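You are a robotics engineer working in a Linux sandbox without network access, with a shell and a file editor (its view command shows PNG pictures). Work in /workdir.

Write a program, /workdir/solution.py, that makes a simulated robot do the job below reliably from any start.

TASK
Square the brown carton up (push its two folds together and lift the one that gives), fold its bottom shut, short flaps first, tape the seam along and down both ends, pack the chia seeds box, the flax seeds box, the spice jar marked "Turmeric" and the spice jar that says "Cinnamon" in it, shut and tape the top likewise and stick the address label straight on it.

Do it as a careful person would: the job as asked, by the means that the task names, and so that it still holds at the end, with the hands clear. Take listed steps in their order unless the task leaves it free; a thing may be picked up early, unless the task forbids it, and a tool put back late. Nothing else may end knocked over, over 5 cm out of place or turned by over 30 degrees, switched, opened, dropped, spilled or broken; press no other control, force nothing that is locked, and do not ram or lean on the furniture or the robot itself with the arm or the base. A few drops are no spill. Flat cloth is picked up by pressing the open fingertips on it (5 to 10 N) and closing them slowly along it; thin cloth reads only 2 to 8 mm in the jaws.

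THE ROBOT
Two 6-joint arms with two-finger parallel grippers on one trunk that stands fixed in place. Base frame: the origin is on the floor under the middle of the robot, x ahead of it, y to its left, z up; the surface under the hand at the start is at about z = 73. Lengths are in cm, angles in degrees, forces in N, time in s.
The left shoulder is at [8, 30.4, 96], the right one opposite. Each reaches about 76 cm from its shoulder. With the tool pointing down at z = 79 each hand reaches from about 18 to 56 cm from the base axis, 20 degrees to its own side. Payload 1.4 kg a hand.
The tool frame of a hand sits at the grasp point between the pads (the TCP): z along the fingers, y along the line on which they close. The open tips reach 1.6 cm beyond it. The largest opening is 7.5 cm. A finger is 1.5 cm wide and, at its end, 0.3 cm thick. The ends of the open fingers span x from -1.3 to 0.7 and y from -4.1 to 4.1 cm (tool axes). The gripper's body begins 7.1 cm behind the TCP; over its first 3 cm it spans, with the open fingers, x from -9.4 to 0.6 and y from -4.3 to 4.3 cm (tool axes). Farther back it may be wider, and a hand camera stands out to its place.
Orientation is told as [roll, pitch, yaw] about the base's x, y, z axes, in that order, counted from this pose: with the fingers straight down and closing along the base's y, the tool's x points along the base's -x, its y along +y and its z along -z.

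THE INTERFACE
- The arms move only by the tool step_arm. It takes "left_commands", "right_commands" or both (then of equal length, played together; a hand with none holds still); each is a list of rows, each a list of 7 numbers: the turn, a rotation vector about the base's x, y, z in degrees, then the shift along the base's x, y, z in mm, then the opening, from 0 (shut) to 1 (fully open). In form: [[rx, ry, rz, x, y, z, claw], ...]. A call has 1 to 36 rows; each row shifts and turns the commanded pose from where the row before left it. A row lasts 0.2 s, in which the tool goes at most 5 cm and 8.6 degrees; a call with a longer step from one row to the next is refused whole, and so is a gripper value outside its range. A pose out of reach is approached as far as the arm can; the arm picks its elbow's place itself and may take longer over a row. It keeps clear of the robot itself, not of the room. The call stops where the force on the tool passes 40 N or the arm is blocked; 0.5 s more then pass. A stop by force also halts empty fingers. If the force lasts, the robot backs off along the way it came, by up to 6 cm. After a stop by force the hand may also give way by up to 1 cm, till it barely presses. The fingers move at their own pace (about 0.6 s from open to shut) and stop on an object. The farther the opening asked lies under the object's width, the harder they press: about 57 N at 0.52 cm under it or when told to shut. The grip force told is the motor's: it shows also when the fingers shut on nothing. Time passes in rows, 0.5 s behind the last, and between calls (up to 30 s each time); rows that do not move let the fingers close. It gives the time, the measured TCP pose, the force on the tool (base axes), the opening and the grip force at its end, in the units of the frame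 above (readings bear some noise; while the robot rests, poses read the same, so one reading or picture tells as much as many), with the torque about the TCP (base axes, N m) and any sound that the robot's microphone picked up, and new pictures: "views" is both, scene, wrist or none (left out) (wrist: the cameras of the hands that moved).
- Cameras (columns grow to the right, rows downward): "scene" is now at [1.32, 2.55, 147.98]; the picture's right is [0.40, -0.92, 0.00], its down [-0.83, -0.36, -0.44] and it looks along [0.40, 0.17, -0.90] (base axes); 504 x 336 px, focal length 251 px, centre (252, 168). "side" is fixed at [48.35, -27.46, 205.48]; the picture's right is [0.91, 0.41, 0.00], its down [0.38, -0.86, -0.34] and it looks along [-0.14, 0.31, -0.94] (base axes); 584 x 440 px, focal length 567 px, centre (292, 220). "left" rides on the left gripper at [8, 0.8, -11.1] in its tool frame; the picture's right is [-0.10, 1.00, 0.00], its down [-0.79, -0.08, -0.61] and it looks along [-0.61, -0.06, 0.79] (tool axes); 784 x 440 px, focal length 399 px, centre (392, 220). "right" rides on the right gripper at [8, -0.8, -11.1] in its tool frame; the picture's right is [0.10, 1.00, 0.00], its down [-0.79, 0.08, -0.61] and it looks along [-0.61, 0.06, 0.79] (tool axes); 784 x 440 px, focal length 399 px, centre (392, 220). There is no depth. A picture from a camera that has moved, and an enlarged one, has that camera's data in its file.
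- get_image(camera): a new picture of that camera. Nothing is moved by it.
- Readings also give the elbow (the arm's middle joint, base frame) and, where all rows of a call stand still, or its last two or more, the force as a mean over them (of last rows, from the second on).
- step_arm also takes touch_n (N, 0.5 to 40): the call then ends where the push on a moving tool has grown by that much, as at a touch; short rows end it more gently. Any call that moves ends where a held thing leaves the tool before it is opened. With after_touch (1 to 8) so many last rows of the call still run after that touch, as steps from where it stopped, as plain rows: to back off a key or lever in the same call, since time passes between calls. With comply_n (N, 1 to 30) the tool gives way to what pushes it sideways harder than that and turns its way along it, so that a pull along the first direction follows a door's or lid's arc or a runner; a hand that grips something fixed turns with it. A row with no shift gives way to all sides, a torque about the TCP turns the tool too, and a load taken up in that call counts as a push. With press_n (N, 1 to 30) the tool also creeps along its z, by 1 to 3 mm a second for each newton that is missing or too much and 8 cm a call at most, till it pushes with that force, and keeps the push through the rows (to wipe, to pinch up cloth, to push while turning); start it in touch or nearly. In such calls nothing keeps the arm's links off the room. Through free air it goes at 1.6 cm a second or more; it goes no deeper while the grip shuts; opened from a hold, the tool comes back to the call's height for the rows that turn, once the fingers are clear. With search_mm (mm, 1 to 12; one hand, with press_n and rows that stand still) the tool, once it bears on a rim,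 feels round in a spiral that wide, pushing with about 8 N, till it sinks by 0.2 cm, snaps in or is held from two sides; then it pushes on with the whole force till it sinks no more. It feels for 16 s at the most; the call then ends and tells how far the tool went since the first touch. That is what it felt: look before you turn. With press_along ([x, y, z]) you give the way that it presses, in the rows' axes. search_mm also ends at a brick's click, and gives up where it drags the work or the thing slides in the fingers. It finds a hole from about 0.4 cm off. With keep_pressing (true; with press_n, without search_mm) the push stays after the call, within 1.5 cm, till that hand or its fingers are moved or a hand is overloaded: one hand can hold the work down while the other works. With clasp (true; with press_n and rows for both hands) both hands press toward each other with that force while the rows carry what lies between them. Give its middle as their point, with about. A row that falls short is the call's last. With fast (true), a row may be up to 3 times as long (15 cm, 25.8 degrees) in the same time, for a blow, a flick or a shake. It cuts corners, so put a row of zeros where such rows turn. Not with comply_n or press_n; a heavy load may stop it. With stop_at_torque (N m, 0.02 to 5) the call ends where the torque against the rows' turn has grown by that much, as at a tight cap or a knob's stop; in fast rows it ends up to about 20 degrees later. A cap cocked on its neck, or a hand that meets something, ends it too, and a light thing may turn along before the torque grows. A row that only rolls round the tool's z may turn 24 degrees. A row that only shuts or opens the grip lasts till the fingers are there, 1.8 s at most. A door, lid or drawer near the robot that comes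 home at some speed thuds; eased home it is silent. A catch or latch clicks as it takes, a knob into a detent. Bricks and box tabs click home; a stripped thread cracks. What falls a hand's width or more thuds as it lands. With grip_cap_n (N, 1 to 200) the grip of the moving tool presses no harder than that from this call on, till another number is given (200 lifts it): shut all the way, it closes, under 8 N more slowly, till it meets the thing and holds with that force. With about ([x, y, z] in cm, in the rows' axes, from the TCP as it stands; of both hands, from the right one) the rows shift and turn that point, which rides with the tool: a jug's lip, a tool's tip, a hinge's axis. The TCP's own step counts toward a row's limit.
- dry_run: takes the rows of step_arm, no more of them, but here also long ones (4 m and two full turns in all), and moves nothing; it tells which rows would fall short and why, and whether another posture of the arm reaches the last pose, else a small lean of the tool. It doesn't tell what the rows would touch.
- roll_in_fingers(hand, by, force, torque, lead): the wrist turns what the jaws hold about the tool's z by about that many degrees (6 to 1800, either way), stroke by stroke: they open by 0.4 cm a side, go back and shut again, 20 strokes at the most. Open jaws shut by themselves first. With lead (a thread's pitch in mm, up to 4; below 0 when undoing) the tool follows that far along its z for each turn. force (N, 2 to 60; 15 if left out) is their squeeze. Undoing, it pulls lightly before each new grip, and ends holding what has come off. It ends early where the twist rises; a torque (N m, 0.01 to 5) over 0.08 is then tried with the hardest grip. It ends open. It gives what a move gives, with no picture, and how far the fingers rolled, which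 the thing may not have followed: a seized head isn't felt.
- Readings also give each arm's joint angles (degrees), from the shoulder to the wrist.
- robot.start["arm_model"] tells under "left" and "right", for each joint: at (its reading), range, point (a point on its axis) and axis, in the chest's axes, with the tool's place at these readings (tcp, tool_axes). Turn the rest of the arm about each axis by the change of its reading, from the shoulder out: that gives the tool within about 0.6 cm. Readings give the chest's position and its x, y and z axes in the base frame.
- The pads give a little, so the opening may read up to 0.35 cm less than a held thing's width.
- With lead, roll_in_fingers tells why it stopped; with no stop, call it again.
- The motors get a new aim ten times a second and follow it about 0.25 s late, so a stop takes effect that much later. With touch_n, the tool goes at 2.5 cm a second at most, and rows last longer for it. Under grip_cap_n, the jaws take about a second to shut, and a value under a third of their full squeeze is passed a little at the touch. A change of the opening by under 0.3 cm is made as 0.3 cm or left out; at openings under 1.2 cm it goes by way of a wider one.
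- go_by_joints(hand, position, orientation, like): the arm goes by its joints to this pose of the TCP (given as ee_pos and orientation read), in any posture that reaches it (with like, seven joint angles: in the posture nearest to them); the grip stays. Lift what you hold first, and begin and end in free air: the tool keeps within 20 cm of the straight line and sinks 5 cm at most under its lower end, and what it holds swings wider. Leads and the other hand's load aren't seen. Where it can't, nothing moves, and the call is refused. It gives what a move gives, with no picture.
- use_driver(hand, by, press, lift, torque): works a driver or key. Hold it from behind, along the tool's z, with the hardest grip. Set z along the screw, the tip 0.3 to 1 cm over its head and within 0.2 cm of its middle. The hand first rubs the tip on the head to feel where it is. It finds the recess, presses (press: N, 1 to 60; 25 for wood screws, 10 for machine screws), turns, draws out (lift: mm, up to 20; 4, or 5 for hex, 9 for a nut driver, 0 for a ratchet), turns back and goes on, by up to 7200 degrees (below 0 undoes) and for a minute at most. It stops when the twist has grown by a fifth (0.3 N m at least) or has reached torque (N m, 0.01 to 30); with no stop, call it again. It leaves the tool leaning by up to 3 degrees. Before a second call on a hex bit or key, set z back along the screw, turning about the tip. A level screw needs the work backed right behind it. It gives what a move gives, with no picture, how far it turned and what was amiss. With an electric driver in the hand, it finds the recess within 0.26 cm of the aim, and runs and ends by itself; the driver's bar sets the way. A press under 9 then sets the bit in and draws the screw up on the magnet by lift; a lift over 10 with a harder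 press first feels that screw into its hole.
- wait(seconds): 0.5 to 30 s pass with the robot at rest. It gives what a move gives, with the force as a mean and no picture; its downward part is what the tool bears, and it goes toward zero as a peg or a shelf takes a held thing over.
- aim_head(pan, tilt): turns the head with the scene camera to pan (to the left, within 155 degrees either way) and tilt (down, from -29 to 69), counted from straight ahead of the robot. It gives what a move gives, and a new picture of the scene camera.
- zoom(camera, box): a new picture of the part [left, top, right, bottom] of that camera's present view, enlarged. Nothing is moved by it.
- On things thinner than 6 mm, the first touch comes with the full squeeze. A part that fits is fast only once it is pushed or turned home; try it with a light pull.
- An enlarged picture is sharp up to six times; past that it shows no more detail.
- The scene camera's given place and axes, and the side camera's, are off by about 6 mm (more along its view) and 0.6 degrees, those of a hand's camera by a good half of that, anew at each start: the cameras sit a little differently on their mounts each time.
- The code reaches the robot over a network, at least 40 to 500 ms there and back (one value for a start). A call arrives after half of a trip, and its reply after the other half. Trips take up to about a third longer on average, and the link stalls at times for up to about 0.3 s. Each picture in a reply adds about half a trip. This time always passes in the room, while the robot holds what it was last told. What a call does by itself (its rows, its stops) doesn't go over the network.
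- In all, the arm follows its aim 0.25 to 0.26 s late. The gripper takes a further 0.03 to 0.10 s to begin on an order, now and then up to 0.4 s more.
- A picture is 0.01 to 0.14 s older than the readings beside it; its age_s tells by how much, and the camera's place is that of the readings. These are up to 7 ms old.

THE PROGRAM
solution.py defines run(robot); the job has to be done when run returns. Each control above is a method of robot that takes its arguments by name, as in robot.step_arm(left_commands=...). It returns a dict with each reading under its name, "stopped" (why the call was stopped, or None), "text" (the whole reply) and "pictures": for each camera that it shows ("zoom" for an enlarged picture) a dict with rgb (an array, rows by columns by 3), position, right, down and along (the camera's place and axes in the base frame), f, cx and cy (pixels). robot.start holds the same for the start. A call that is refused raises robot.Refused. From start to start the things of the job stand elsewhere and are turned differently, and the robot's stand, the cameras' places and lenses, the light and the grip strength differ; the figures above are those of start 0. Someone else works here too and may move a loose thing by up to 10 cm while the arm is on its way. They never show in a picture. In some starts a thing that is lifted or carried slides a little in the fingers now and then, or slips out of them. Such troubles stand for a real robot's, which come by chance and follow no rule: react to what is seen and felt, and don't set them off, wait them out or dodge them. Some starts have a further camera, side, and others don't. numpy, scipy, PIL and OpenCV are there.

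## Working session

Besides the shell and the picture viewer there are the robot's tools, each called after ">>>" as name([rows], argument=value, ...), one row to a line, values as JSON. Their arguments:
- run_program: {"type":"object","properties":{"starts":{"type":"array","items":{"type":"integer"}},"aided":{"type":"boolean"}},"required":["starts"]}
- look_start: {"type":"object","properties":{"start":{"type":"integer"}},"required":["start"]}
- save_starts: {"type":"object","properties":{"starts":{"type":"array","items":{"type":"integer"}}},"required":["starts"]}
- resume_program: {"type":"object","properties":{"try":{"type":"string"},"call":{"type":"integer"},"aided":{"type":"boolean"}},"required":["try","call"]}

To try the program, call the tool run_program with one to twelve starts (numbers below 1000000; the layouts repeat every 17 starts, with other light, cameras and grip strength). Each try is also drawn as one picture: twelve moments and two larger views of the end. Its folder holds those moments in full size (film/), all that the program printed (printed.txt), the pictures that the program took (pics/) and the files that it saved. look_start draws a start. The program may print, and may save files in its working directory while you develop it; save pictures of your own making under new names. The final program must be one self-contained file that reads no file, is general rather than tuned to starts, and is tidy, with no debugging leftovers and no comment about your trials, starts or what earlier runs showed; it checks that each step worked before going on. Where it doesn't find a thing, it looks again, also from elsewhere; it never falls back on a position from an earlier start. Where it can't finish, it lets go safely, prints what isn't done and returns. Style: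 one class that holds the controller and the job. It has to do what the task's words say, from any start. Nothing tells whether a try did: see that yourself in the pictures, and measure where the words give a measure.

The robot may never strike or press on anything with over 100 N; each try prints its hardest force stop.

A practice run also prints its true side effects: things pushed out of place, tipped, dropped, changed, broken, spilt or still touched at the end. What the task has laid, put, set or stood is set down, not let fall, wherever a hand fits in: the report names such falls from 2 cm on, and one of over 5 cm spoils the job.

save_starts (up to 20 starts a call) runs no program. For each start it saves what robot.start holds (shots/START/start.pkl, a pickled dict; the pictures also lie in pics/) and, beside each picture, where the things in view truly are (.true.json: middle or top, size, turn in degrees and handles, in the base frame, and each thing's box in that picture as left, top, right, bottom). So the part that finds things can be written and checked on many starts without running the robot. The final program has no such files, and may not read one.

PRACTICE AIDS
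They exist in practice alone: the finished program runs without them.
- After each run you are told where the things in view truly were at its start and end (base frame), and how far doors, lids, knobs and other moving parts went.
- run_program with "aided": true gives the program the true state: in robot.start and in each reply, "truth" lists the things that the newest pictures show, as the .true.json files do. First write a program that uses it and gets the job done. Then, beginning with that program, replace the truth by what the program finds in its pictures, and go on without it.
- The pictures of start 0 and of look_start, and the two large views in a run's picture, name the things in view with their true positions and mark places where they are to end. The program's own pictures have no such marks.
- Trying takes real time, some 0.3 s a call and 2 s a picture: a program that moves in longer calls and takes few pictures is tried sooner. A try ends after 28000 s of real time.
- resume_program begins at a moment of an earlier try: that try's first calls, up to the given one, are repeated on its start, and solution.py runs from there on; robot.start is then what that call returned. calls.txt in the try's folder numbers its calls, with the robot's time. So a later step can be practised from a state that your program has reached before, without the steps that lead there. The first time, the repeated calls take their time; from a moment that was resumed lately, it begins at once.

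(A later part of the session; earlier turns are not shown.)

```bash
cd /workdir && cat src/j_tape.py; grep -l "tilt 8[0-9]" runs/0[78]*/log.txt; grep -c "" /dev/null; grep -o "\(front\|back\|left\|right\)T=-[0-9][0-9]" runs/0[78]*/log.txt | sort -u | head; for r in 087_start97 087_start151 087_start95; do echo $r; grep "^   roll" runs/$r/log.txt | sed 's/rip,* *//g; s/roll//; s/  */ /g' | tr -d '\n' | cut -c1-900; echo; done
```

```text
    # ------------------------------------------------------------ taping

    def roller_way(self, path):
        """Waypoints for the gun. A row has the roller's place along the seam and over it, the tilt and the push."""
        along, over, tilt, push_along, push_up = np.array(path, float).T
        top, held = carton_top(self.carton), self.load['right']['frame']
        frames = (top @ shift(np.outer(along, X) + np.outer(over, Z)) @ turn(Y, tilt) @ pose(np.column_stack([-Z, X, -Y]))
                  @ shift(-ROLLER) @ np.linalg.inv(held))
        pushes = np.outer(push_along, top[:3, 0]) + np.outer(push_up, Z)
        return [pushing(frame, push, apply(held, ROLLER)) for frame, push in zip(frames, pushes)]

    def roller_place(self):
        """Where the roller is along the seam, across it and over it."""
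        return apply(np.linalg.inv(carton_top(self.carton)) @ self.hand_pose('right') @ self.load['right']['frame'], ROLLER)

    def gun_sweep(self, way):
        """The balls that the right arm and the gun pass through on a way."""
        centres, radii = self.along('right', np.array([frame for frame, _ in way]))
        return centres.reshape(-1, 3), np.tile(radii, len(way))

    def hold_long_flaps(self, other):
        """Presses both long flaps shut with the left fingers near the seam's left end. Returns their pose."""
        angles, openings = np.array([45, 60, 75, 90]), [7.5, 7.5, 6.8, 4.9, 3.8, 3.4]
        heights = np.r_[9, 6, 4.6 * cos(angles) + .1]
        lean, side = grid([35, 45, 55], [1, -1])
        grips = tool(np.outer(sin(lean), X) - np.outer(cos(lean), Z), -np.outer(side, X), np.zeros(3))
        aside = 3.2 * (sin(self.carton['upper'][NEAR]) - sin(self.carton['upper'][FAR]))
        tips = np.column_stack([np.full(6, -5), aside * np.array([1, 1, 1, .5, 0, 0]), heights])
        way = self.choose('hold the long flaps', 'left', carton_top(self.carton) @ shift(tips) @ grips[:, None],
                          self.obstacles(['carton']), abs(lean - 45) / 20, opening=np.array(openings), other=other)
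        self.travel('left', way[0], FULL_OPENING, hold=0)
        self.move('left', way[1], step=1.2)
        for frame, angle, opening in zip(way[2:], angles, openings[2:]):
            self.move('left', pushing(frame, -16 * sin(angle) * Z), opening=opening)
        picture = self.look(corners(slab(carton_top(self.carton), (LENGTH, WIDTH), FLAP)))
        if any(flute_angle(picture, self.carton, wall, .055) is not None for wall in (NEAR, FAR)):
            raise Trouble('the long flaps did not shut')
        self.carton, = self.with_flaps([90], NEAR, FAR)
        return way[-1]

    def hold_edge(self, gun_way):
        """Moves the left fingertips from the seam to the far edge of the carton's top, and presses there. Returns their pose."""
        place, lean, heading, roll = grid([-6, -2, 2, 6], [30, 45, 58], [-90, -65, -40, -15, 10], [0, 45, -45, 90, -90, 180])
        ahead = np.column_stack([cos(heading), sin(heading), 0 * heading])
        grips = tool(ahead * sin(lean)[:, None] - np.outer(cos(lean), Z), -ahead, np.outer(place, X) + (WIDTH / 2 - .9) * Y)
        ways = carton_top(self.carton) @ shift([(0, 0, 3.5), (0, 0, .3)]) @ (grips @ turn(Z, roll))[:, None]
        cost = abs(lean - 30) / 40 + abs(place) / 15 + abs(sin(roll)) / 5
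        above, down = self.choose('steady the carton', 'left', ways, self.obstacles(), cost,
                                  lambda k: {'left': [pushing(ways[k, 1], -16 * Z)] * len(gun_way) + [ways[k, 0]], 'right': gun_way},
                                  opening=0, tips=4, other=self.gun_sweep(gun_way))
        seam = self.aim['left'][0]
        self.move('left', seam, shift(3.5 * Z) @ seam)
        self.travel('left', above, 0, hold=0)
        self.move('left', down, pushing(down, -16 * Z), step=1)
        return down

    def roll_tape(self, path, backing=None, **options):
        """Leads the roller along a path, against the left hand's hold if given. Returns what was heard."""
        ways = {'right': self.roller_way(path)}
        if backing is not None:
            along = carton_top(self.carton)[:3, 0]
            ways['left'] = [pushing(backing, -16 * Z - .7 * row[3] * along) for row in path]
        self.heard = ''
        self.follow(ways, **{'step': .6, 'hold': 2, **options})
        self.note('roll', self.roller_place(), self.heard.replace('heard:', '')[:24])
        if np.linalg.norm(self.roller_place()[::2] - path[-1][:2]) > 2.8:
            raise Trouble('the roller got stuck')
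        return self.heard

    def tape_right_end(self, backing):
        """Rolls up the right end wall and over its edge. Returns where along the seam it has felt that wall."""
        end, on = ROLLER_END, ROLLER_RADIUS
        for low in -4.1, -3.3:
            self.roll_tape([(end + 2, low, 5, 0, 0)], step=1.5)
            sounds = self.roll_tape([(end, low, 5, 0, 0), (end, low, 5, -5, 0)], backing, hold=3)
            sounds += self.roll_tape([(end, -.4, 5, -5, 0)], backing)
            wall = self.roller_place()[0]
            clear = max(wall, end) + .7
            self.roll_tape([(wall, -.4, 5, 0, 0), (clear, -.4, 5, 0, 0)], backing, step=.8)
            if 'rip' in sounds and 'snap' not in sounds:
                break
        for inside in wall - 2.7, wall - 4:
            self.roll_tape([(clear, 2, 5, 0, 0), (inside, 2, 5, 0, 0), (inside, on - .7, 5, 0, 0)], step=.8)
            if self.roller_place()[0] < wall - 2:
                break
        self.roll_tape([(inside - 1, on, 5, 0, -6)])
        if self.roller_place()[2] < .1:
            raise Trouble('the roller slipped off the edge')
        return wall

    def tape_seam(self):
        """Runs tape up the right end wall, along the seam and down the left end wall, and cuts it there."""
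        end, on, low = ROLLER_END, ROLLER_RADIUS, -4.5
        start = [(end + 2, -4, 5, 0, 0), (end, -4, 5, -5, 0), (end + .7, 2, 5, 0, 0), (end - 3, on, 5, 0, -6)]
        along = [(1, on, 0, 0, -6), (-4, on, -20, 0, -6), (-7, on, -45, 0, -6), (-8.3, on, -58, 0, -5)]
        down = [(-end, -1.2, -58, 0, 0), (-end, -1.2, -58, 5, 0), (-end, low, -58, 5, 0)]
        cut = [(-end, low, tilt, 5, 0) for tilt in (-38, -31, -24, -17)]
        away = [(-end - 3, low + 1, -38, 0, 0), (-end - 3, 4, -38, 0, 0)]

        def over(beyond):
            return [(-8.5, 1.6, -58, 0, 0), (beyond, 1.6, -58, 0, 0), (beyond, -1.2, -58, 0, 0)]

        self.travel('right', self.roller_way([(end + 5.5, -3, 5, 0, 0)])[0][0], hold=3)
        self.measure_gun()
        backing = self.hold_long_flaps(self.gun_sweep(self.roller_way(start + along[:1])))
        beyond = min(self.tape_right_end(backing) - 2 * end - .4, -end - .6)
        self.roll_tape(along[:1])
        backing = self.hold_edge(self.roller_way(along + over(beyond) + down + cut[:2] + away))
        self.roll_tape(along[1:], backing)
        for farther in 0, 1:
            self.roll_tape(over(beyond - farther)[farther:], backing)
            if self.roller_place()[2] < 0:
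                break
        self.roll_tape(down[:2], backing, hold=3)
        self.roll_tape(down[2:], backing)
        for row in cut:
            if 'snap' in self.roll_tape([row], backing):
                break
        self.roll_tape([(*row[:3], 0, 0), *away], backing, step=1.5, hold=0)
        self.move('left', backing, shift(4 * Z) @ backing, hold=0)
        self.park('left')

    def is_taped(self):
        """Whether the flaps lie shut and the seam and the end wall that the head sees show the colour of tape."""
        if self.carton['upper'][[NEAR, FAR]].min() < 78:
            return False
        top = carton_top(self.carton)
        self.clear_view(corners(slab(top, (LENGTH + 2, WIDTH), 0)))
        picture = self.look(corners(box(top, (-12, -8, -6), (12, 8, 0))), 4)

        def blueness(points):
            return tones(sample(picture['rgb'], project(picture, apply(top, points))[None])[0])[:, 1]

        def strip(across):
            return blueness(np.column_stack(grid(np.linspace(-8, 8, 17), across, [-.3])))

        def tail(across):
            return blueness(np.column_stack(grid([-LENGTH / 2 - BOARD], across, np.linspace(-1.2, -3.6, 5))))

        self.note('tape', np.array([np.median(part(across)) for part in (strip, tail) for across in ([-.8, .8], [-5, 5])]))
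        return all(np.mean(part([-.8, .8]) < np.median(part([-5, 5])) - .3) > .7 for part in (strip, tail))

    def tape_shut(self):
        """Tapes the seam, lays the gun down and looks whether the tape holds the flaps."""
        if not self.is_taped():
            self.shut_long_flaps()
            self.fetch_gun()
            self.tape_seam()
            self.lay_gun(self.gun_rest)
            self.check_carton(*self.with_flaps([42], NEAR, FAR), skew=0, flaps=(6, 0, 6, 0))
            if not self.is_taped():
                raise Trouble('the tape does not hold the seam')
        self.carton = dict(self.carton, upper=np.full(4, 90.), taped=True)
runs/079_start47/log.txt
runs/087_start151/log.txt
runs/087_start97/log.txt
0
runs/079_start47/log.txt:backT=-10
runs/079_start47/log.txt:frontT=-26
runs/087_start151/log.txt:frontT=-23
runs/087_start151/log.txt:frontT=-24
runs/087_start97/log.txt:frontT=-25
runs/087_start97/log.txt:frontT=-26
runs/087_start97/log.txt:frontT=-27
087_start97
 [12.7 0.03 -4.39]  [10.08 -0.05 -4.47]  [10.07 -0.19 -0.68]  [11.33 0.12 -0.13]  [8.04 0.39 1.07]  [7.81 0.11 0.97]  [2.77 0.07 0.93]  [-7.98 -0.45 0.78]  [-11.13 0.01 -0.95]  [-9.82 -0.56 -1.06]  [-9.8 -0.45 -4.03]  [-9.8 -0.05 -4.21] snap [-13.36 0.04 3.85]  [12.87 -0.32 -4.27]  [10.01 -0.4 -4.55]  [10. -0.52 -1.21]  [11.49 -0.01 -0.42]  [8.28 0.26 1.04]  [6.95 0.49 1. ]  [6.66 0.11 0.86]  [ 2.73 -0.16 0.84]  [-7.96 -0.85 0.66]  [-10.95 -0.26 -1.19]  [-9.88 -0.54 -1.3 ]  [-9.86 -0.59 -4.41]  [-9.94 -0.05 -4.47] snap [-13.07 0.02 3.66] 

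087_start151
 [12.88 0.2 -3.74]  [10.07 0.12 -3.78]  [9.18 0.32 0.61]  [11.14 0.16 0.3 ]  [6.87 0.17 1.03]  [ 6.53 -0.13 0.97]  [ 2.27 -0.16 0.97]  [-8.12 -0.53 0.89]  [-11.99 0.3 -0.34]  [-7.54 -1.8 1.04]  [12.78 0.09 -3.62]  [10.53 0.24 -3.49]  [9.4 0.51 0.75]  [10.79 0.38 0.27]  [7.12 0.26 0.96]  [6.71 0.07 0.89]  [ 2.26 -0.21 0.87]  [-8.33 -0.34 0.9 ]  [-11.98 0.18 -0.51]  [-7.12 -2.59 0.93]  [12.69 0.25 -3.65]  [10.28 0.29 -3.8 ]  [3.37 0. 1.08]  [12.86 0.12 -3.71]  [10.25 0.24 -3.67]  [ 2.84 -0.36 1.39] 

087_start95
 [12.59 -0.31 -4.06]  [ 9.86 -0.16 -4.16]  [ 9.86 -0.35 -0.62]  [11.09 -0.17 -0.06]  [7.73 0.29 1.41]  [7.48 0.21 1.27]  [2.62 0.03 1.25]  [-7.92 -0.51 1.12]  [-11.15 -0.21 -0.73]  [-10.39 -0.29 -1.02]  [-10.4 -0.22 -4.02]  [-9.84 -0.26 -4.15] snap [-13.32 -0.05 3.93]  [12.59 -0.32 -3.86]  [10.18 -0.41 -3.95]  [10.19 -0.43 -0.87]  [11.4 -0.2 0.05]  [ 7.73 -0.19 1.15]  [ 7.4 -0.41 0.99]  [ 1.98 -0.57 1. ]  [-8.11 -0.99 1.03]  [-11.23 -0.31 -0.84]  [-10.06 -1.01 -0.96]  [-10.07 -0.95 -3.94]  [-10.02 -0.61 -3.94] snap [-13.53 -0.34 4.16] 
```

```bash
cd /workdir && cat dev/all.py; cat > dev/grip.py <<'E'
def run(robot):
    b=Dev(robot); b.survey()
    for name,F in (('chia seeds box',22),('flax seeds box',34)):
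        hand='left'; best=None
        plans=[]
        for lean in (30,35,40):
            fingers = -sin(lean) * X - cos(lean) * Z
            grip = tool(fingers, X, 2 * X + (GOODS_HEIGHT - 1) * Z + .9 * fingers)
            frames = b.place_of(name) @ turn(Z, [0,180])
            takes = shift(np.outer([7, 4.4, 0], Z)) @ (frames @ grip)[:, None]
            r = b.rate(hand, takes, b.obstacles([name]), opening=6.2, other=())
            plans.append((r.max(), takes[r.argmax()], grip))
        r,take,grip=max(plans,key=lambda p:p[0]); print(name,'rating',r)
        b.travel(hand,take[1],6.2,hold=2); take = shift(b.check_thing(name, hand)) @ take
        b.steer(hand,[take[1],take[2]])
        b.grip(hand,0,hold=10,grip_cap_n=F); print(F,b.width(hand),b.reading['left_grasp_force'])
        b.load[hand]=dict(goods_load(False,grip),name=name)
        b.move(hand,take[0],step=1.2)
        for cap in (F,16,12,10,8,6.5,5,4):
            b.grip(hand,0,hold=4,grip_cap_n=cap)
            b.move(hand,shift(6*Z)@take[0],take[0],step=3.4,hold=1)
            b.call('get_image',camera='left'); t=b.true(name)
            print('  ',cap,b.width(hand),b.reading['left_grasp_force'],[(x.get('tilt'),x['centre']) for x in t])
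            if t and t[0].get('tilt',0)>8: break
        b.move(hand,take[2],step=.8,hold=2); b.load[hand]=None
        b.grip(hand,6.2); b.move(hand,take[0])
    b.park()
E
./build dev/grip.py; cat > /tmp/a.py <<'E'
import glob,re,numpy as np
D=[]
for f in sorted(glob.glob('runs/08*/log.txt')):
    R=[np.array(re.search(r'\[([^\]]*)',l).group(1).split(),float) for l in open(f) if l.startswith('   roll')]
    for i,r in enumerate(R[:-2]):
        if -9<r[0]<-6.5 and r[2]>.3 and R[i+1][0]<-9.5: D.append((R[i+1][2]-r[2],r[2],R[i+2][0],R[i+2][2],f[5:-8]))
D.sort(); 
for d in D[::-1][:12]+D[:2]: print(np.round(d[:4],2),d[4])
print(len(D),np.percentile([d[0] for d in D],[10,50,90]))
E
python3 /tmp/a.py; grep -n "ROLLER_END *=\|ROLLER_RADIUS" src/b_models.py
```

```text
def run(robot):
    import sys
    out = sys.stdout; sys.stdout = open('log.txt', 'w', buffering=1)
    b = Dev(robot)
    try: b.do_job(); b.park(); keep('end', b.look(carton_top(b.carton)[None, :3, 3], 5))
    except Exception: traceback.print_exc(file=sys.stdout)
    sys.stdout = out; L = open('log.txt').read().splitlines()
    print(*[l[:90] for l in dict.fromkeys(l for l in L if 'TROUBLE' in l)][:4], L[-1][:90], sep='\n')
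[-1.23  0.89 -7.54  1.04] 087_start151
[-1.32  0.61 -9.91 -0.92] 087_start86
[-1.41  0.9  -7.12  0.93] 087_start151
[ -1.42   0.75 -10.45  -0.69] 082_start60
[-1.46  0.78 -9.95 -0.57] 082_start57
[-1.57  0.79 -9.89 -0.81] 087_start91
[ -1.59   0.99 -10.22  -0.72] 087_start91
[-1.6   0.78 -9.78 -0.92] 083_start69
[-1.64  1.08 -9.91 -0.73] 087_start87
[-1.67  0.85 -9.84 -0.94] 083_start76
[-1.68  0.94 -9.92 -0.95] 083_start70
[ -1.73   0.93 -10.01  -0.91] 087_start86
[ -2.34   1.37 -10.4   -0.84] 082_start60
[ -2.33   1.42 -10.11  -1.19] 087_start90
40 [-2.228 -1.86  -1.456]
126:ROLL, ROLLER, ROLLER_RADIUS = np.array([3.7, .7, 0]), np.array([14.2, -5.22, 0]), 1.05
127:ROLLER_END = LENGTH / 2 + BOARD + ROLLER_RADIUS  # from the carton's middle to the roller on an end wall
```

>>> run_program(starts=[98], aided=true)

```text
start 98: the program crashed; ended at 261 s after 109 calls; force stops 0; side effects: none; picture: runs/088_start98/film.png
truly, at the start (base frame, cm): brown carton middle [51.3, -6.9, 73.2], turned -70.0 degrees; chia seeds box middle [55.8, 38.9, 77.2], turned -172.0 degrees; brown carton inside top [47.3, -8.3, 79.8], turned -70.0 degrees; flax seeds box middle [45.1, 38.1, 77.2], turned 179.0 degrees; spice jar middle [55.0, 47.3, 77.0], turned -166.0 degrees; spice jar middle [44.5, 46.6, 77.0], turned 176.0 degrees; address label middle [51.3, 28.4, 81.0], turned -176.0 degrees; brown carton left bottom flap middle [43.1, -7.1, 73.8], turned to 0.0 degrees (shut 90.0, open 0.0); brown carton front bottom flap middle [43.6, -9.6, 73.2], turned to 0.0 degrees (shut 90.0, open 0.0); lid middle [44.5, 46.6, 79.9], turned 176.0 degrees; brown carton left wall middle [50.4, -4.5, 73.8], turned to 2.0 degrees (shut 90.0, open 0.0); brown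 carton back bottom flap middle [48.0, -21.8, 74.0], turned to 0.0 degrees (shut 90.0, open 0.0); brown carton left top flap middle [57.7, -1.9, 73.8], turned to 0.0 degrees (shut 90.0, open 0.0); lid middle [55.0, 47.3, 79.9], turned -166.0 degrees; label feeder middle [51.6, 24.6, 77.2], turned -176.0 degrees; brown carton front top flap middle [58.9, -4.1, 73.2], turned to 0.0 degrees (shut 90.0, open 0.0)
truly, at the end (base frame, cm): chia seeds box middle [55.8, 38.6, 77.2], turned -170.0 degrees; brown carton inside top [47.3, -8.3, 79.8], turned -70.0 degrees; flax seeds box middle [41.8, 38.0, 77.2], turned -176.0 degrees; spice jar middle [55.0, 47.3, 77.0], turned -166.0 degrees; spice jar middle [44.5, 46.6, 77.0], turned 176.0 degrees; address label middle [51.3, 28.4, 81.0], turned -176.0 degrees; lid middle [44.5, 46.6, 79.9], turned 176.0 degrees; lid middle [55.0, 47.3, 79.9], turned -166.0 degrees; parcel parts tray middle [50.9, 34.5, 73.4], turned -176.0 degrees; label feeder middle [51.6, 24.6, 77.2], turned -176.0 degrees; parcel fittings tray middle [49.2, -45.0, 73.4], turned -86.0 degrees; red tape gun middle [49.0, -44.5, 76.4], turned 4.0 degrees; brown carton left top flap middle [57.7, -1.9, 73.8], turned to 0.0 degrees (shut 90.0, open 0.0)
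truly, parts that move: brown carton left bottom flap turns from 90 (shut) to 0 (open) degrees: 0 at the start, 0 to 0 on the way, 0 at the end; brown carton front bottom flap turns from 90 (shut) to 0 (open) degrees: 0 at the start, 0 to 0 on the way, 0 at the end; brown carton left wall turns from 90 (shut) to 0 (open) degrees: 2 at the start, 2 to 2 on the way, 2 at the end; brown carton back bottom flap turns from 90 (shut) to 0 (open) degrees: 0 at the start, 0 to 0 on the way, 0 at the end; brown carton left top flap turns from 90 (shut) to 0 (open) degrees: 0 at the start, 0 to 0 on the way, 0 at the end; brown carton front top flap turns from 90 (shut) to 0 (open) degrees: 0 at the start, 0 to 0 on the way, 0 at the end; brown carton back wall turns from 90 (shut) to 0 (open) degrees: 178 at the start, 178 to 178 on the way, 178 at the end; brown carton right bottom flap turns from 90 (shut) to 0 (open) degrees: -0 at the start, -0 to -0 on the way, -0 at the end
   cal 0.04 [ 0.3   0.24 -0.09 -0.02  0.09 -0.28] []
   cal 0.05 [ 0.23  0.17 -0.24  0.05  0.18 -0.26] [-0.01 -0.01  0.02 -0.01]
chia seeds box rating 1.0
   check [-0.11 -0.15  0.53] 0.41 114.25
22 3.55 18.6
   22 3.55 18.6 [(1, [56.1, 38.8, 84.7])]
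   16 3.55 18.0 [(1, [56.0, 38.8, 84.6])]
   12 3.58 13.0 [(1, [55.9, 38.8, 84.7])]
   10 3.58 13.1 [(1, [55.9, 38.8, 84.7])]
   8 3.6 6.9 [(1, [55.9, 38.7, 84.8])]
   6.5 3.6 8.0 [(1, [56.0, 38.8, 84.8])]
   5 3.6 6.6 [(3, [55.8, 38.7, 84.9])]
   4 3.6 6.5 [(3, [55.9, 38.8, 84.6])]
flax seeds box rating 1.0
   check [-0.12 -0.15 -0.16] 0.44 113.69
34 3.25 30.0
[108] STOP ["left joints allow a turn about the tool's z of: [100.0, -140.0]", 'stopped in row 7 (left hand): the held thing left the tool; the commanded pose is now the measured one']
   left now [-14.4, 9.1, 0.0, 121.5, 17.1, 83.3, -14.7] F [-1.7, 0.5, -0.7]
Traceback (most recent call last):
  File "solution.py", line 2690, in run
    b.move(hand,take[0],step=1.2)
    ~~~~~~^^^^^^^^^^^^^^^^^^^^^^^
  File "solution.py", line 1020, in move
    return self.follow({hand: waypoints}, openings=None if opening is None else {hand: opening}, **options)
           ~~~~~~~~~~~^^^^^^^^^^^^^^^^^^^^^^^^^^^^^^^^^^^^^^^^^^^^^^^^^^^^^^^^^^^^^^^^^^^^^^^^^^^^^^^^^^^^^
  File "solution.py", line 975, in follow
    reply = self.send(targets, options)
  File "solution.py", line 2610, in send
    s.sent = targets; return super().send(targets, options)
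                             ~~~~~~~~~~~~^^^^^^^^^^^^^^^^^^
  File "solution.py", line 1008, in send
    raise Trouble('an arm was stopped: ' + str(reply['stopped'] or 'out of reach'))
<run_path>.Trouble: an arm was stopped: stopped in row 7 (left hand): the held thing left the tool; the commanded pose is now the measured one
```

```bash
cd /workdir && grep -A4 "left the tool" runs/0[678]*/log.txt | grep "in \['" | sed 's/runs.//; s/log.txt//' | cut -c1-140; ls -d runs/0[678]*/log.txt | wc -l; grep -h -A14 "left the tool" runs/087_start85/log.txt | cut -c1-150 | head -24; sed -n '/^THINGS/,/^PLACES/p' src/b_models.py; sed -n '/def model_of/,/def find_thing/p;/def search/,/^$/p' src/f_survey.py
```

```text
068_start16/-[287] in ['pack', 'carry_goods', 'move', 'follow', 'send', 'send']
070_start23/-[526] in ['return_gun', 'take_gun', 'move', 'follow', 'send', 'send']
079_start36/-[268] in ['tape_shut', 'fetch_gun', 'take_gun', 'move', 'follow', 'send', 'send']
079_start36/-[303] in ['tape_shut', 'tape_seam', 'hold_long_flaps']
079_start38/-[324] in ['pack', 'carry_goods', 'travel', 'move', 'follow', 'send', 'send']
079_start45/-[394] in ['pack', 'carry_goods', 'move', 'follow', 'send', 'send']
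079_start47/-[427] in ['pack', 'carry_goods', 'move', 'follow', 'send', 'send']
079_start47/-[451] in ['pack', 'carry_goods', 'travel', 'move', 'follow', 'send', 'send']
083_start75/-[321] in ['pack', 'carry_goods', 'move', 'follow', 'send', 'send']
083_start75/-[384] in ['pack', 'carry_goods', 'move', 'follow', 'send', 'send']
083_start80/-[177] in ['set_upright', 'align_carton', 'park', 'travel', 'move', 'follow', 'send', 'send']
083_start81/-[129] in ['square_up', 'align_carton', 'park', 'travel', 'move', 'follow', 'send', 'send']
087_start85/-[372] in ['pack', 'carry_goods', 'move', 'follow', 'send', 'send']
66
[371] STOP ["left joints allow a turn about the tool's z of: [160.0, -90.0]", 'stopped in row 6 (left hand): the held thing left the tool; the command
   left now [-6.6, -6.4, 0.0, 139.2, 18.7, 111.7, 30.3] F [-1.3, 0.1, -0.7]
[372] in ['pack', 'carry_goods', 'move', 'follow', 'send', 'send']
   TROUBLE an arm was stopped: stopped in row 6 (left hand): the held thing left the tool; the commanded pose is now the measured one
  SEARCH q=1.31 at [ 34.9 -10.7  78.2] yaw -100.1 skew 90 up [-0. -1.  1.  0.] [386]  C=[41.0, -12.0, 78.0] yaw -100.0 tilt 90 rightW=90
   chia seeds box True left 0.56 [-0.57 -0.   -0.82] [ 36.69 -14.4   73.7 ]
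   check [-0.21 -0.22 -0.28] 0.42 87.82
   width 3.56 [-0.06  0.09  0.02]
   down [ 0.1  -0.11  0.3 ]
  m q=1.24 at [ 34.9 -10.7  78.2] yaw -100.0 skew 90 up [-1. -2.  0. -1.] [408]  C=[41.0, -12.0, 78.0] yaw -100.0 tilt 90 rightW=90
   packed [3.57 2.09] -2.45 0.51
[409] 08packchiaseedbox t=1077 real=1603 cpu=100
   flax seeds box False left 1.00 [-0. -0. -1.] [32.  8. 73.]
   check [-0.19 -0.23 -0.22] 0.33 116.32
   width 3.56 [-0.07 -0.02  0.15]
   down [ 0.01 -0.07  0.14]
   flax seeds box 1 right 0.45 [-0.5  -0.   -0.87] [37.88 -7.9  73.7 ]
   check [ 0.15 -0.14  0.02] 0.55 122.77
THINGS = {
    'label': (TRAY_FLOOR + FEEDER_HEIGHT, (.2, .12, -.02), feeder_model, range(0, 360, 15)),
    'chia seeds box': (TRAY_FLOOR + GOODS_HEIGHT, (-.3, .3, -.33), packet_model, range(0, 180, 15)),
    'flax seeds box': (TRAY_FLOOR + GOODS_HEIGHT, (.2, .13, .01), packet_model, range(0, 180, 15)),
    'turmeric jar': (TRAY_FLOOR + 7.3, (-.32, -1.4, .55), jar_model, [0]),
    'cinnamon jar': (TRAY_FLOOR + 7.3, (-.8, -.52, -.03), jar_model, [0])}
# Where each of the goods is to stand in the carton, along and across it.
PLACES = {'chia seeds box': (3.3, 2.4), 'flax seeds box': (-3.3, 2.4), 'turmeric jar': (3.3, -3.5), 'cinnamon jar': (-3.3, -3.5)}
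    def model_of(self, name, near):
        floor = self.floor_at(*near[:2])
        return lambda values: THINGS[name][2](values, floor)

    def note_thing(self, name, values):
        self.things[name] = values
        self.solids[name] = (self.model_of(name, values)(values)[1] if name == 'label'
                             else [goods_solid(name in JARS, self.place_of(name))])

    def find_thing(self, name, picture):
```

```bash
cd /workdir && for r in 068_start16 079_start38 079_start45 079_start47 083_start75; do echo "== $r"; grep -B4 -A9 "STOP.*left the tool" runs/$r/log.txt | grep -v "confirm\|overlap\| now \|SEARCH\|TROUBLE an arm\| m q" | sed 's/\["[a-z]* joints.*stopped in/ /; s/; the comm.*//; s/  */ /g' | cut -c1-110; tail -1 runs/$r/log.txt | cut -c1-100; done; sed -n '/def search/,/^    def /p' src/*.py
```

```text
== 068_start16
[279] 08packchiaseedbox t=868 real=1091 cpu=71
 flax seeds box True left 0.56 [-0.57 -0. -0.82] [37.36 -7.58 73.7 ]
 check [-0.23 -0.06 2.64] 0.38 106.29
 width 3.52 [-0.09 -0.06 0.11]
[287] in ['pack', 'carry_goods', 'move', 'follow', 'send', 'send']
 flax seeds box True left 0.55 [-0.57 -0. -0.82] [37.39 -7.59 73.7 ]
 check [-0.21 -0.09 2.28] 0.33 105.09
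 width 3.54 [-0.14 -0.02 0.1 ]
 down [ 0.01 -0.04 0.04]
Gave up: an arm was stopped: out of reach. Not done: fold the long top flaps, tape the top, stick th
== 079_start38
[313] 07stanupri t=850 real=1035 cpu=72
 chia seeds box True left 0.29 [-0.42 -0. -0.91] [ 45.14 -14.8 73.7 ]
 check [-0.32 -0.22 -0.9 ] 0.45 123.00
 width 3.54 [-0.07 -0.11 0.15]
[324] in ['pack', 'carry_goods', 'travel', 'move', 'follow', 'send', 'send']
 chia seeds box True left 0.29 [-0.42 -0. -0.91] [ 45.16 -14.8 73.7 ]
 check [-0.32 -0.23 -1.44] 0.45 122.63
 width 3.57 [-0.05 -0.16 0.31]
 down [ 0.12 -0.05 0.3 ]
Gave up: did not get hold of the flap. Not done: tape the top, stick the label on, put the tape gun 
== 079_start45
 turmeric jar True left 0.45 [-0.17 -0. -0.98] [ 30.26 -13.96 73.7 ]
 check [-0.12 -0.1 -0.06] 0.32 258.22
 width 3.85 [ 0.01 -0.17 -0.1 ]
[394] in ['pack', 'carry_goods', 'move', 'follow', 'send', 'send']
 turmeric jar True left 0.41 [-0. -0. -1.] [ 30.26 -13.93 73.7 ]
 check [-0.07 -0.07 -0.01] 0.34 252.46
 width 3.86 [ 0.23 -0.12 -0.05]
[421] in ['pack', 'carry_goods', 'steer']
 TROUBLE something is in the way of the left hand
Gave up: something is in the way of the left hand. Not done: pack the turmeric jar, pack the cinnamo
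== 079_start47
[418] 09packflaxseedbox t=1142 real=1348 cpu=120
 turmeric jar False left 1.00 [-0.26 -0. -0.97] [31. 5. 73.]
 check [ 0.02 -0.4 0.01] 0.41 240.18
 width 3.80 [-0.05 0.02 -0.15]
[427] in ['pack', 'carry_goods', 'move', 'follow', 'send', 'send']
 turmeric jar False left 1.00 [-0.26 -0. -0.97] [31. 5. 73.]
 check [-0.24 -0.53 -0. ] 0.40 239.35
 width 3.83 [0.21 0.04 0.36]
[451] in ['pack', 'carry_goods', 'travel', 'move', 'follow', 'send', 'send']
 turmeric jar True left 0.42 [-0.17 -0. -0.98] [ 34.32 -14.04 73.7 ]
 check [-0.05 -0.26 0.03] 0.40 252.04
 width 3.83 [0.02 0. 0.09]
 down [ 0.01 -0.07 0.2 ]
Gave up: found no way to fold a flap. Not done: tape the top, stick the label on, put the tape gun b
== 083_start75
[311] 07stanupri t=940 real=1132 cpu=73
 chia seeds box True right 0.57 [-0.57 -0. -0.82] [ 36.38 -14.55 73.7 ]
 check [-0.09 0.03 -1.94] 0.48 88.60
 width 3.59 [-0.08 -0.05 -0.07]
[321] in ['pack', 'carry_goods', 'move', 'follow', 'send', 'send']
 chia seeds box True right 0.68 [-0.5 -0. -0.87] [ 36.43 -14.44 73.7 ]
 check [-0.08 0.03 -1.71] 0.50 89.40
 width 3.55 [-0.05 -0.08 -0.14]
 down [0.38 0.14 0.39]
--
[374] 08packchiaseedbox t=1090 real=1282 cpu=95
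 flax seeds box True right 0.34 [-0.42 -0. -0.91] [38.05 -8.06 73.7 ]
 check [ 0. -0.02 -0.5 ] 0.41 43.94
 width 3.55 [-0.06 -0.14 -0.24]
[384] in ['pack', 'carry_goods', 'move', 'follow', 'send', 'send']
 flax seeds box True left 0.53 [-0.57 -0. -0.82] [37.93 -8.11 73.7 ]
 check [-0.05 -0.04 -0.8 ] 0.48 103.74
 width 3.55 [-0.09 0.05 -0.18]
 down [ 0.03 -0.05 -0.08]
The carton is packed, taped and labelled.
    def search(self, find, picture, target):
        """Finds a thing in the head's picture or, failing that, in pictures that a hand takes around a point."""
        try:
            return find(picture)
        except Trouble as error:
            trouble, wood = error, self.wood
        hand = 'left' if target[1] > -18 else 'right'
        for _ in () if self.load[hand] else self.tour(hand, target, 6):
            with contextlib.suppress(Trouble):
                picture = self.hand_picture(hand)
                self.take_tone_of_wood(picture)
                find(picture)
                trouble = None
                break
        self.wood = wood
        self.park(hand)
        if trouble:
            raise trouble


    def touch_table(self, hand):
```

```bash
cd /workdir && cat > /tmp/e.py <<'E'
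from tools.ed import sub
sub('src/f_survey.py','''        """Looks for one of the goods, or for the label, on and around their tray."""
        level, tone, model, yaws = THINGS[name]
        tray = self.solids['trays'][0]
        middle = tray[0][:2, 3]
        points = table_grid(middle - 28, middle + 28, .5, level)
        off_tray = box_distance(points * (1, 1, 0) + TABLE * Z, tray)
        image = cv2.GaussianBlur(top_view(picture, points), (0, 0), 1.4)
        image -= np.median(image[(off_tray < .1) & (abs(self.paleness(image) - 1) < .3)], 0)
        points, image = points[off_tray < 6], image[off_tray < 6]
''','''        """Looks for one of the goods, or for the label, around their tray and around where it was last."""
        level, tone, model, yaws = THINGS[name]
        tray = self.solids['trays'][0]
        middle = tray[0][:2, 3]
        last = self.things.get(name, middle)[:2]
        points = table_grid(np.minimum(middle - 28, last - 11), np.maximum(middle + 28, last + 11), .5, level)
        off_tray = box_distance(points * (1, 1, 0) + TABLE * Z, tray)
        image = cv2.GaussianBlur(top_view(picture, points), (0, 0), 1.4)
        bare_tray = (off_tray < .1) & (abs(self.paleness(image) - 1) < .3)
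        if not bare_tray.any():
            raise Trouble('did not find the ' + name)
        searched = (off_tray < 6) | (np.linalg.norm(points[..., :2] - last, axis=-1) < 11)
        points, image = points[searched], image[searched] - np.median(image[bare_tray], 0)
''')
sub('src/f_survey.py','''        for solid in others:
            likeness[box_distance(points - Z, solid) < 1] = -1
''','''        for solid in others + [box(self.carton['frame'], (-10, -7, -12), (10, 7, 12))] * bool(self.carton['skew'] > 50):
            likeness[box_distance(points - Z, solid) < 1] = -1
''')
sub('src/k_pack.py',"[0] if jar else [1.6, 2]","[0] if jar else [1.1, 1.5, 2]")
sub('src/k_pack.py',"offset / 10 + cost[last]","offset**2 / 6 + cost[last]")
sub('src/k_pack.py',"for offset in (-.8, 0, .8, 1.6)]","for offset in np.arange(-.8, 3, .8)]")
sub('src/i_fold.py','''    def fold_long_flap(self, wall):''','''    def spread_long_flap(self, wall):
        """Bends a long flap outwards a little; while it leans in, its ends bar the way of the short ones."""
        states = self.with_flaps(np.r_[np.linspace(self.carton['upper'][wall], -24, 6), -15, -6], wall)
        ways, rating, along, depth, _ = self.flap_grips('left', wall, states, 2.6)
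        self.turn_flap('left', wall, ways, rating, abs(along) / 20 + depth / 5, 2.6, -30)
        self.carton = states[-1]

    def fold_long_flap(self, wall):''')
sub('src/i_fold.py','''        for _ in range(7):
            if self.carton['upper'][[RIGHT, LEFT]].min() > 48:''','''        for _ in range(8):
            if self.carton['upper'][[RIGHT, LEFT]].min() > 48:''')
sub('src/i_fold.py','''            if upright and self.carton['lower'].min() < 80:
                self.tuck_short_flap(upright[0])
            else:
                self.fold_short_flaps(102)
            self.check_carton(flaps=(3, 12, 3, 12))''','''            leaning = [wall for wall in (NEAR, FAR) if self.carton['upper'][wall] > (1.5 if self.whim else 3.7)]
            if upright and leaning:
                self.spread_long_flap(leaning[0])
            elif upright and self.carton['lower'].min() < 80:
                self.tuck_short_flap(upright[0])
            else:
                self.fold_short_flaps(102)
            self.check_carton(flaps=(4, 12, 4, 12))''')
sub('src/m_job.py','''            self.place_carton(*self.free_place(*TAPING_PLACE))
            before''','''            self.face_carton(-70)
            self.place_carton(*self.free_place(*TAPING_PLACE[:2], np.clip(yaw_of(self.carton['frame']), -95, -47)))
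            before''')
sub('src/m_job.py',"except (Trouble, self.robot.Refused) as error:","except (Trouble, self.robot.Refused, ArithmeticError, LookupError, ValueError, cv2.error) as error:")
sub('src/j_tape.py','''            sounds += self.roll_tape([(end, -.4, 5, -5, 0)], backing)
            wall = self.roller_place()[0]
''','''            wall = self.roller_place()[0] - .3
            sounds += self.roll_tape([(end, -.6, 5, -5, 0)], backing)
            wall = max(wall, self.roller_place()[0])
''')
sub('src/j_tape.py',"[(wall, -.4, 5, 0, 0), (clear, -.4, 5, 0, 0)]","[(wall, -.6, 5, 0, 0), (clear, -.6, 5, 0, 0)]")
sub('src/j_tape.py','''        for farther in 0, 1:
            self.roll_tape(over(beyond - farther)[farther:], backing)
            if self.roller_place()[2] < 0:
                break
        self.roll_tape(down[:2], backing, hold=3)
''','''        level = self.roller_place()[2]
        for farther in 0, 1:
            self.roll_tape(over(beyond - farther)[farther:], backing)
            if self.roller_place()[2] < level - .9:
                break
        sunk = np.array([0, np.clip(self.roller_place()[2] - level + 2.1, 0, 1.2), 0, 0, 0])
        self.roll_tape(np.array([over(beyond - farther)[-1], *down[:2]]) - sunk, backing, hold=3)
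''')
sub('dev/wrap.py',"except Trouble as e:\n                    print(f'[{s.n}] in'","except Exception as e:\n                    isinstance(e, Trouble) or traceback.print_exc(file=__import__('sys').stdout)\n                    print(f'[{s.n}] in'")
E
PYTHONPATH=. python3 /tmp/e.py; cat > dev/splay.py <<'E'
def run(robot):
    b = Dev(robot); V=[]
    b.place_carton(*b.free_place(*TAPING_PLACE))
    old=b.follow
    def follow(ways,**o):
        n=len(next(iter(ways.values())))
        if o.get('step')==4.5: return old(ways,**o)
        for i in range(n):
            r=old({h:w[i:i+1] for h,w in ways.items()},**dict(o,hold=o.get('hold',1) if i==n-1 else 0))
            p=b.photo(b.carton['frame'][None,:3,3],3); V.append(p); T=np.linalg.inv(carton_top(b.carton))
            b.tell(f"{len(V)-1} {list(ways)[0][0]} R{apply(T,b.fingertip('right')).round(1)} L{apply(T,b.fingertip('left')).round(1)} FR{b.reading['right_contact_force']}")
        return r
    b.follow=follow
    way_out = b.hold_short_flaps()
    b.fold_long_flap(FAR)
    b.move('right', *way_out)
    keep('v',V); b.follow=old
    b.check_carton(flaps=(5, 6, 5, 6))
E
./build dev/splay.py runs/087_start151/st_0176*
```

```text
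(no output)
```

>>> resume_program(try="087_start151", call=176, aided=true)

```text
start 151: the program ran to its end; ended at 615 s after 86 calls; force stops 0; side effects: none; picture: runs/089_start151/film.png
truly, at the start (base frame, cm): brown carton middle [51.7, -17.8, 73.2], turned -101.0 degrees; chia seeds box middle [50.8, 9.1, 77.2], turned 46.0 degrees; brown carton inside top [47.6, -17.0, 79.8], turned -101.0 degrees; flax seeds box middle [58.8, 16.2, 77.2], turned 37.0 degrees; spice jar middle [56.6, 2.9, 77.0], turned 52.0 degrees; spice jar middle [64.4, 9.9, 77.0], turned 34.0 degrees; address label middle [47.9, 20.1, 81.0], turned 42.0 degrees; brown carton left bottom flap middle [44.6, -13.9, 73.8], turned to 0.0 degrees (shut 90.0, open 0.0); brown carton front bottom flap middle [43.8, -16.3, 73.2], turned to 0.0 degrees (shut 90.0, open 0.0); brown carton back bottom flap middle [41.3, -29.0, 74.0], turned to 0.0 degrees (shut 90.0, open 0.0); label feeder middle [45.4, 23.0, 77.2], turned 42.0 degrees; brown carton left wall middle [52.2, -15.4, 73.8], turned to 2.0 degrees (shut 90.0, open 0.0); brown carton back wall middle [49.2, -30.6, 74.0], turned to 178.0 degrees (shut 90.0, open 0.0); lid middle [56.6, 2.9, 79.9], turned 52.0 degrees; brown carton left top flap middle [59.8, -16.8, 73.8], turned to 0.0 degrees (shut 90.0, open 0.0); brown carton front top flap middle [59.7, -19.4, 73.2], turned to 0.0 degrees (shut 90.0, open 0.0)
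truly, at the end (base frame, cm): brown carton middle [41.4, -23.1, 84.4], turned -48.0 degrees; chia seeds box middle [50.8, 9.1, 77.2], turned 46.0 degrees; brown carton inside top [46.3, -18.6, 88.6], turned -48.0 degrees; flax seeds box middle [58.8, 16.3, 77.2], turned 37.0 degrees; spice jar middle [56.6, 2.9, 77.0], turned 52.0 degrees; spice jar middle [64.4, 9.9, 77.0], turned 34.0 degrees; address label middle [47.9, 20.1, 81.0], turned 42.0 degrees; brown carton front bottom flap middle [40.9, -23.6, 92.5], turned to -11.6 degrees (shut 90.0, open 0.0); parcel fittings tray middle [53.3, -56.9, 73.4], turned -88.0 degrees; red tape gun middle [53.2, -56.4, 76.4], turned 2.0 degrees
truly, parts that move: brown carton left bottom flap turns from 90 (shut) to 0 (open) degrees: 0 at the start, -0.2 to 108.9 on the way, 81.1 at the end; brown carton front bottom flap turns from 90 (shut) to 0 (open) degrees: 0 at the start, -24.8 to 0.8 on the way, -11.6 at the end; brown carton back bottom flap turns from 90 (shut) to 0 (open) degrees: 0 at the start, -13.1 to 66.9 on the way, 36.5 at the end; brown carton left wall turns from 90 (shut) to 0 (open) degrees: 2 at the start, 2 to 135 on the way, 87.1 at the end; brown carton back wall turns from 90 (shut) to 0 (open) degrees: 178 at the start, 45 to 178 on the way, 92.9 at the end; brown carton left top flap turns from 90 (shut) to 0 (open) degrees: 0 at the start, 0 to 1.3 on the way, 1.2 at the end; brown carton front top flap turns from 90 (shut) to 0 (open) degrees: 0 at the start, -2.1 to 3.6 on the way, 1.9 at the end; brown carton back top flap turns from 90 (shut) to 0 (open) degrees: 0 at the start, 0 to 2.2 on the way, 1.1 at the end
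[ 0.1 -2.9 -0.8] L[-5.   7.1  4. ] FR[-0.1, 0.4, 4.7] C=[41.4, -23.0, 84.4] yaw -47.0 tilt 90 backB=-2 leftB=97 rightB=99
[215] 6 l R[ 0.1 -2.9 -0.8] L[-5.   6.9  3.9] FR[0.4, -0.5, 4.5] C=[41.5, -22.9, 84.4] yaw -48.0 tilt 90 backB=-4 leftB=97 rightB=100
[218] 7 l R[ 0.1 -2.9 -0.8] L[-5.1  6.9  3.6] FR[0.5, -0.4, 3.9] C=[41.5, -22.9, 84.4] yaw -48.0 tilt 90 backB=-4 leftB=97 rightB=100
[221] 8 l R[ 0.1 -2.9 -0.8] L[-5.   5.8  3.6] FR[0.2, -0.9, 3.3] C=[41.5, -22.9, 84.4] yaw -48.0 tilt 90 backB=11 leftB=97 rightB=100
[224] 9 l R[ 0.1 -2.9 -0.9] L[-5.   4.9  3.3] FR[0.4, 0.7, 4.2] C=[41.5, -22.9, 84.4] yaw -48.0 tilt 90 backB=26 leftB=97 rightB=100
[227] 10 l R[ 0.1 -2.9 -0.9] L[-5.   3.9  2.6] FR[0.5, 1.4, 3.9] C=[41.5, -22.9, 84.4] yaw -48.0 tilt 90 backB=42 leftB=98 rightB=100
[230] 11 l R[ 0.1 -2.9 -0.9] L[-5.1  3.2  1.9] FR[0.0, -0.4, 4.5] C=[41.5, -22.9, 84.4] yaw -48.0 tilt 90 backB=57 frontB=-6 leftB=98 rightB=100
[233] 12 l R[ 0.1 -3.1 -0.9] L[-5.   2.6  1.6] FR[-0.2, -1.0, 4.6] C=[41.4, -23.0, 84.4] yaw -48.0 tilt 88 backB=67 frontB=-25 frontT=-2 leftB=99 rightB=101 rightW=87
[237] 13 l R[ 0.1 -3.2 -1. ] L[-4.9  3.1  1.9] FR[-0.5, -0.9, 3.4] C=[41.3, -23.2, 84.4] yaw -48.0 tilt 90 backB=60 frontB=-12 frontT=3 leftB=98 rightB=100
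[240] 14 l R[ 0.1 -3.2 -1. ] L[-4.9  3.9  2.8] FR[-0.2, -0.4, 4.7] C=[41.4, -23.1, 84.4] yaw -48.0 tilt 90 backB=44 frontB=-12 frontT=2 leftB=99 rightB=101
[243] 15 l R[ 0.1 -3.2 -1. ] L[-4.9  3.9  2.8] FR[0.0, 0.2, 4.1] C=[41.4, -23.1, 84.4] yaw -48.0 tilt 90 backB=44 frontB=-12 frontT=2 leftB=99 rightB=101
[246] 16 l R[ 0.1 -3.2 -1. ] L[-5.   3.9  2.6] FR[0.2, 0.5, 3.4] C=[41.4, -23.1, 84.4] yaw -48.0 tilt 90 backB=38 frontB=-12 frontT=2 leftB=99 rightB=101
[249] 17 l R[ 0.1 -3.2 -1. ] L[-9.7  2.9  3.3] FR[-0.2, -0.8, 4.5] C=[41.4, -23.1, 84.4] yaw -48.0 tilt 90 backB=38 frontB=-12 frontT=2 leftB=99 rightB=101
[252] 18 r R[-0.  -2.9  1.8] L[-9.7  2.9  3.3] FR[0.0, 0.7, -0.9] C=[41.4, -23.1, 84.4] yaw -48.0 tilt 90 backB=36 frontB=-12 frontT=2 leftB=81 rightB=88 rightW=87
[255] 19 r R[-0.1 -2.9  3.9] L[-9.7  2.9  3.3] FR[0.5, -0.2, -1.2] C=[41.4, -23.1, 84.4] yaw -48.0 tilt 90 backB=36 frontB=-12 frontT=2 leftB=81 rightB=88 rightW=87
[258] 20 r R[-0.  -2.9  9.4] L[-9.7  2.9  3.3] FR[-0.9, -0.2, -0.5] C=[41.4, -23.1, 84.4] yaw -48.0 tilt 90 backB=36 frontB=-12 leftB=81 rightB=88 rightW=87
  m q=1.19 at [ 47.5 -18.8  84.3] yaw -48.3 skew 87 up [-13.  90.  38.  88.] [262]  C=[41.4, -23.1, 84.4] yaw -48.0 tilt 90 frontB=-12
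```

```bash
cd /workdir && cat > /tmp/a.py <<'E'
from S import *
V=fetch('runs/089_start151/v.pkl')
ims=[V[i]['rgb'][:,:,::-1] for i in (7,10,11,12)]
ims=[cv2.resize(i,(640,427)) for i in ims]
cv2.imwrite('view/a.png',np.vstack([np.hstack(ims[:2]),np.hstack(ims[2:])]))
E
./py /tmp/a.py
```

```text
(no output)
```

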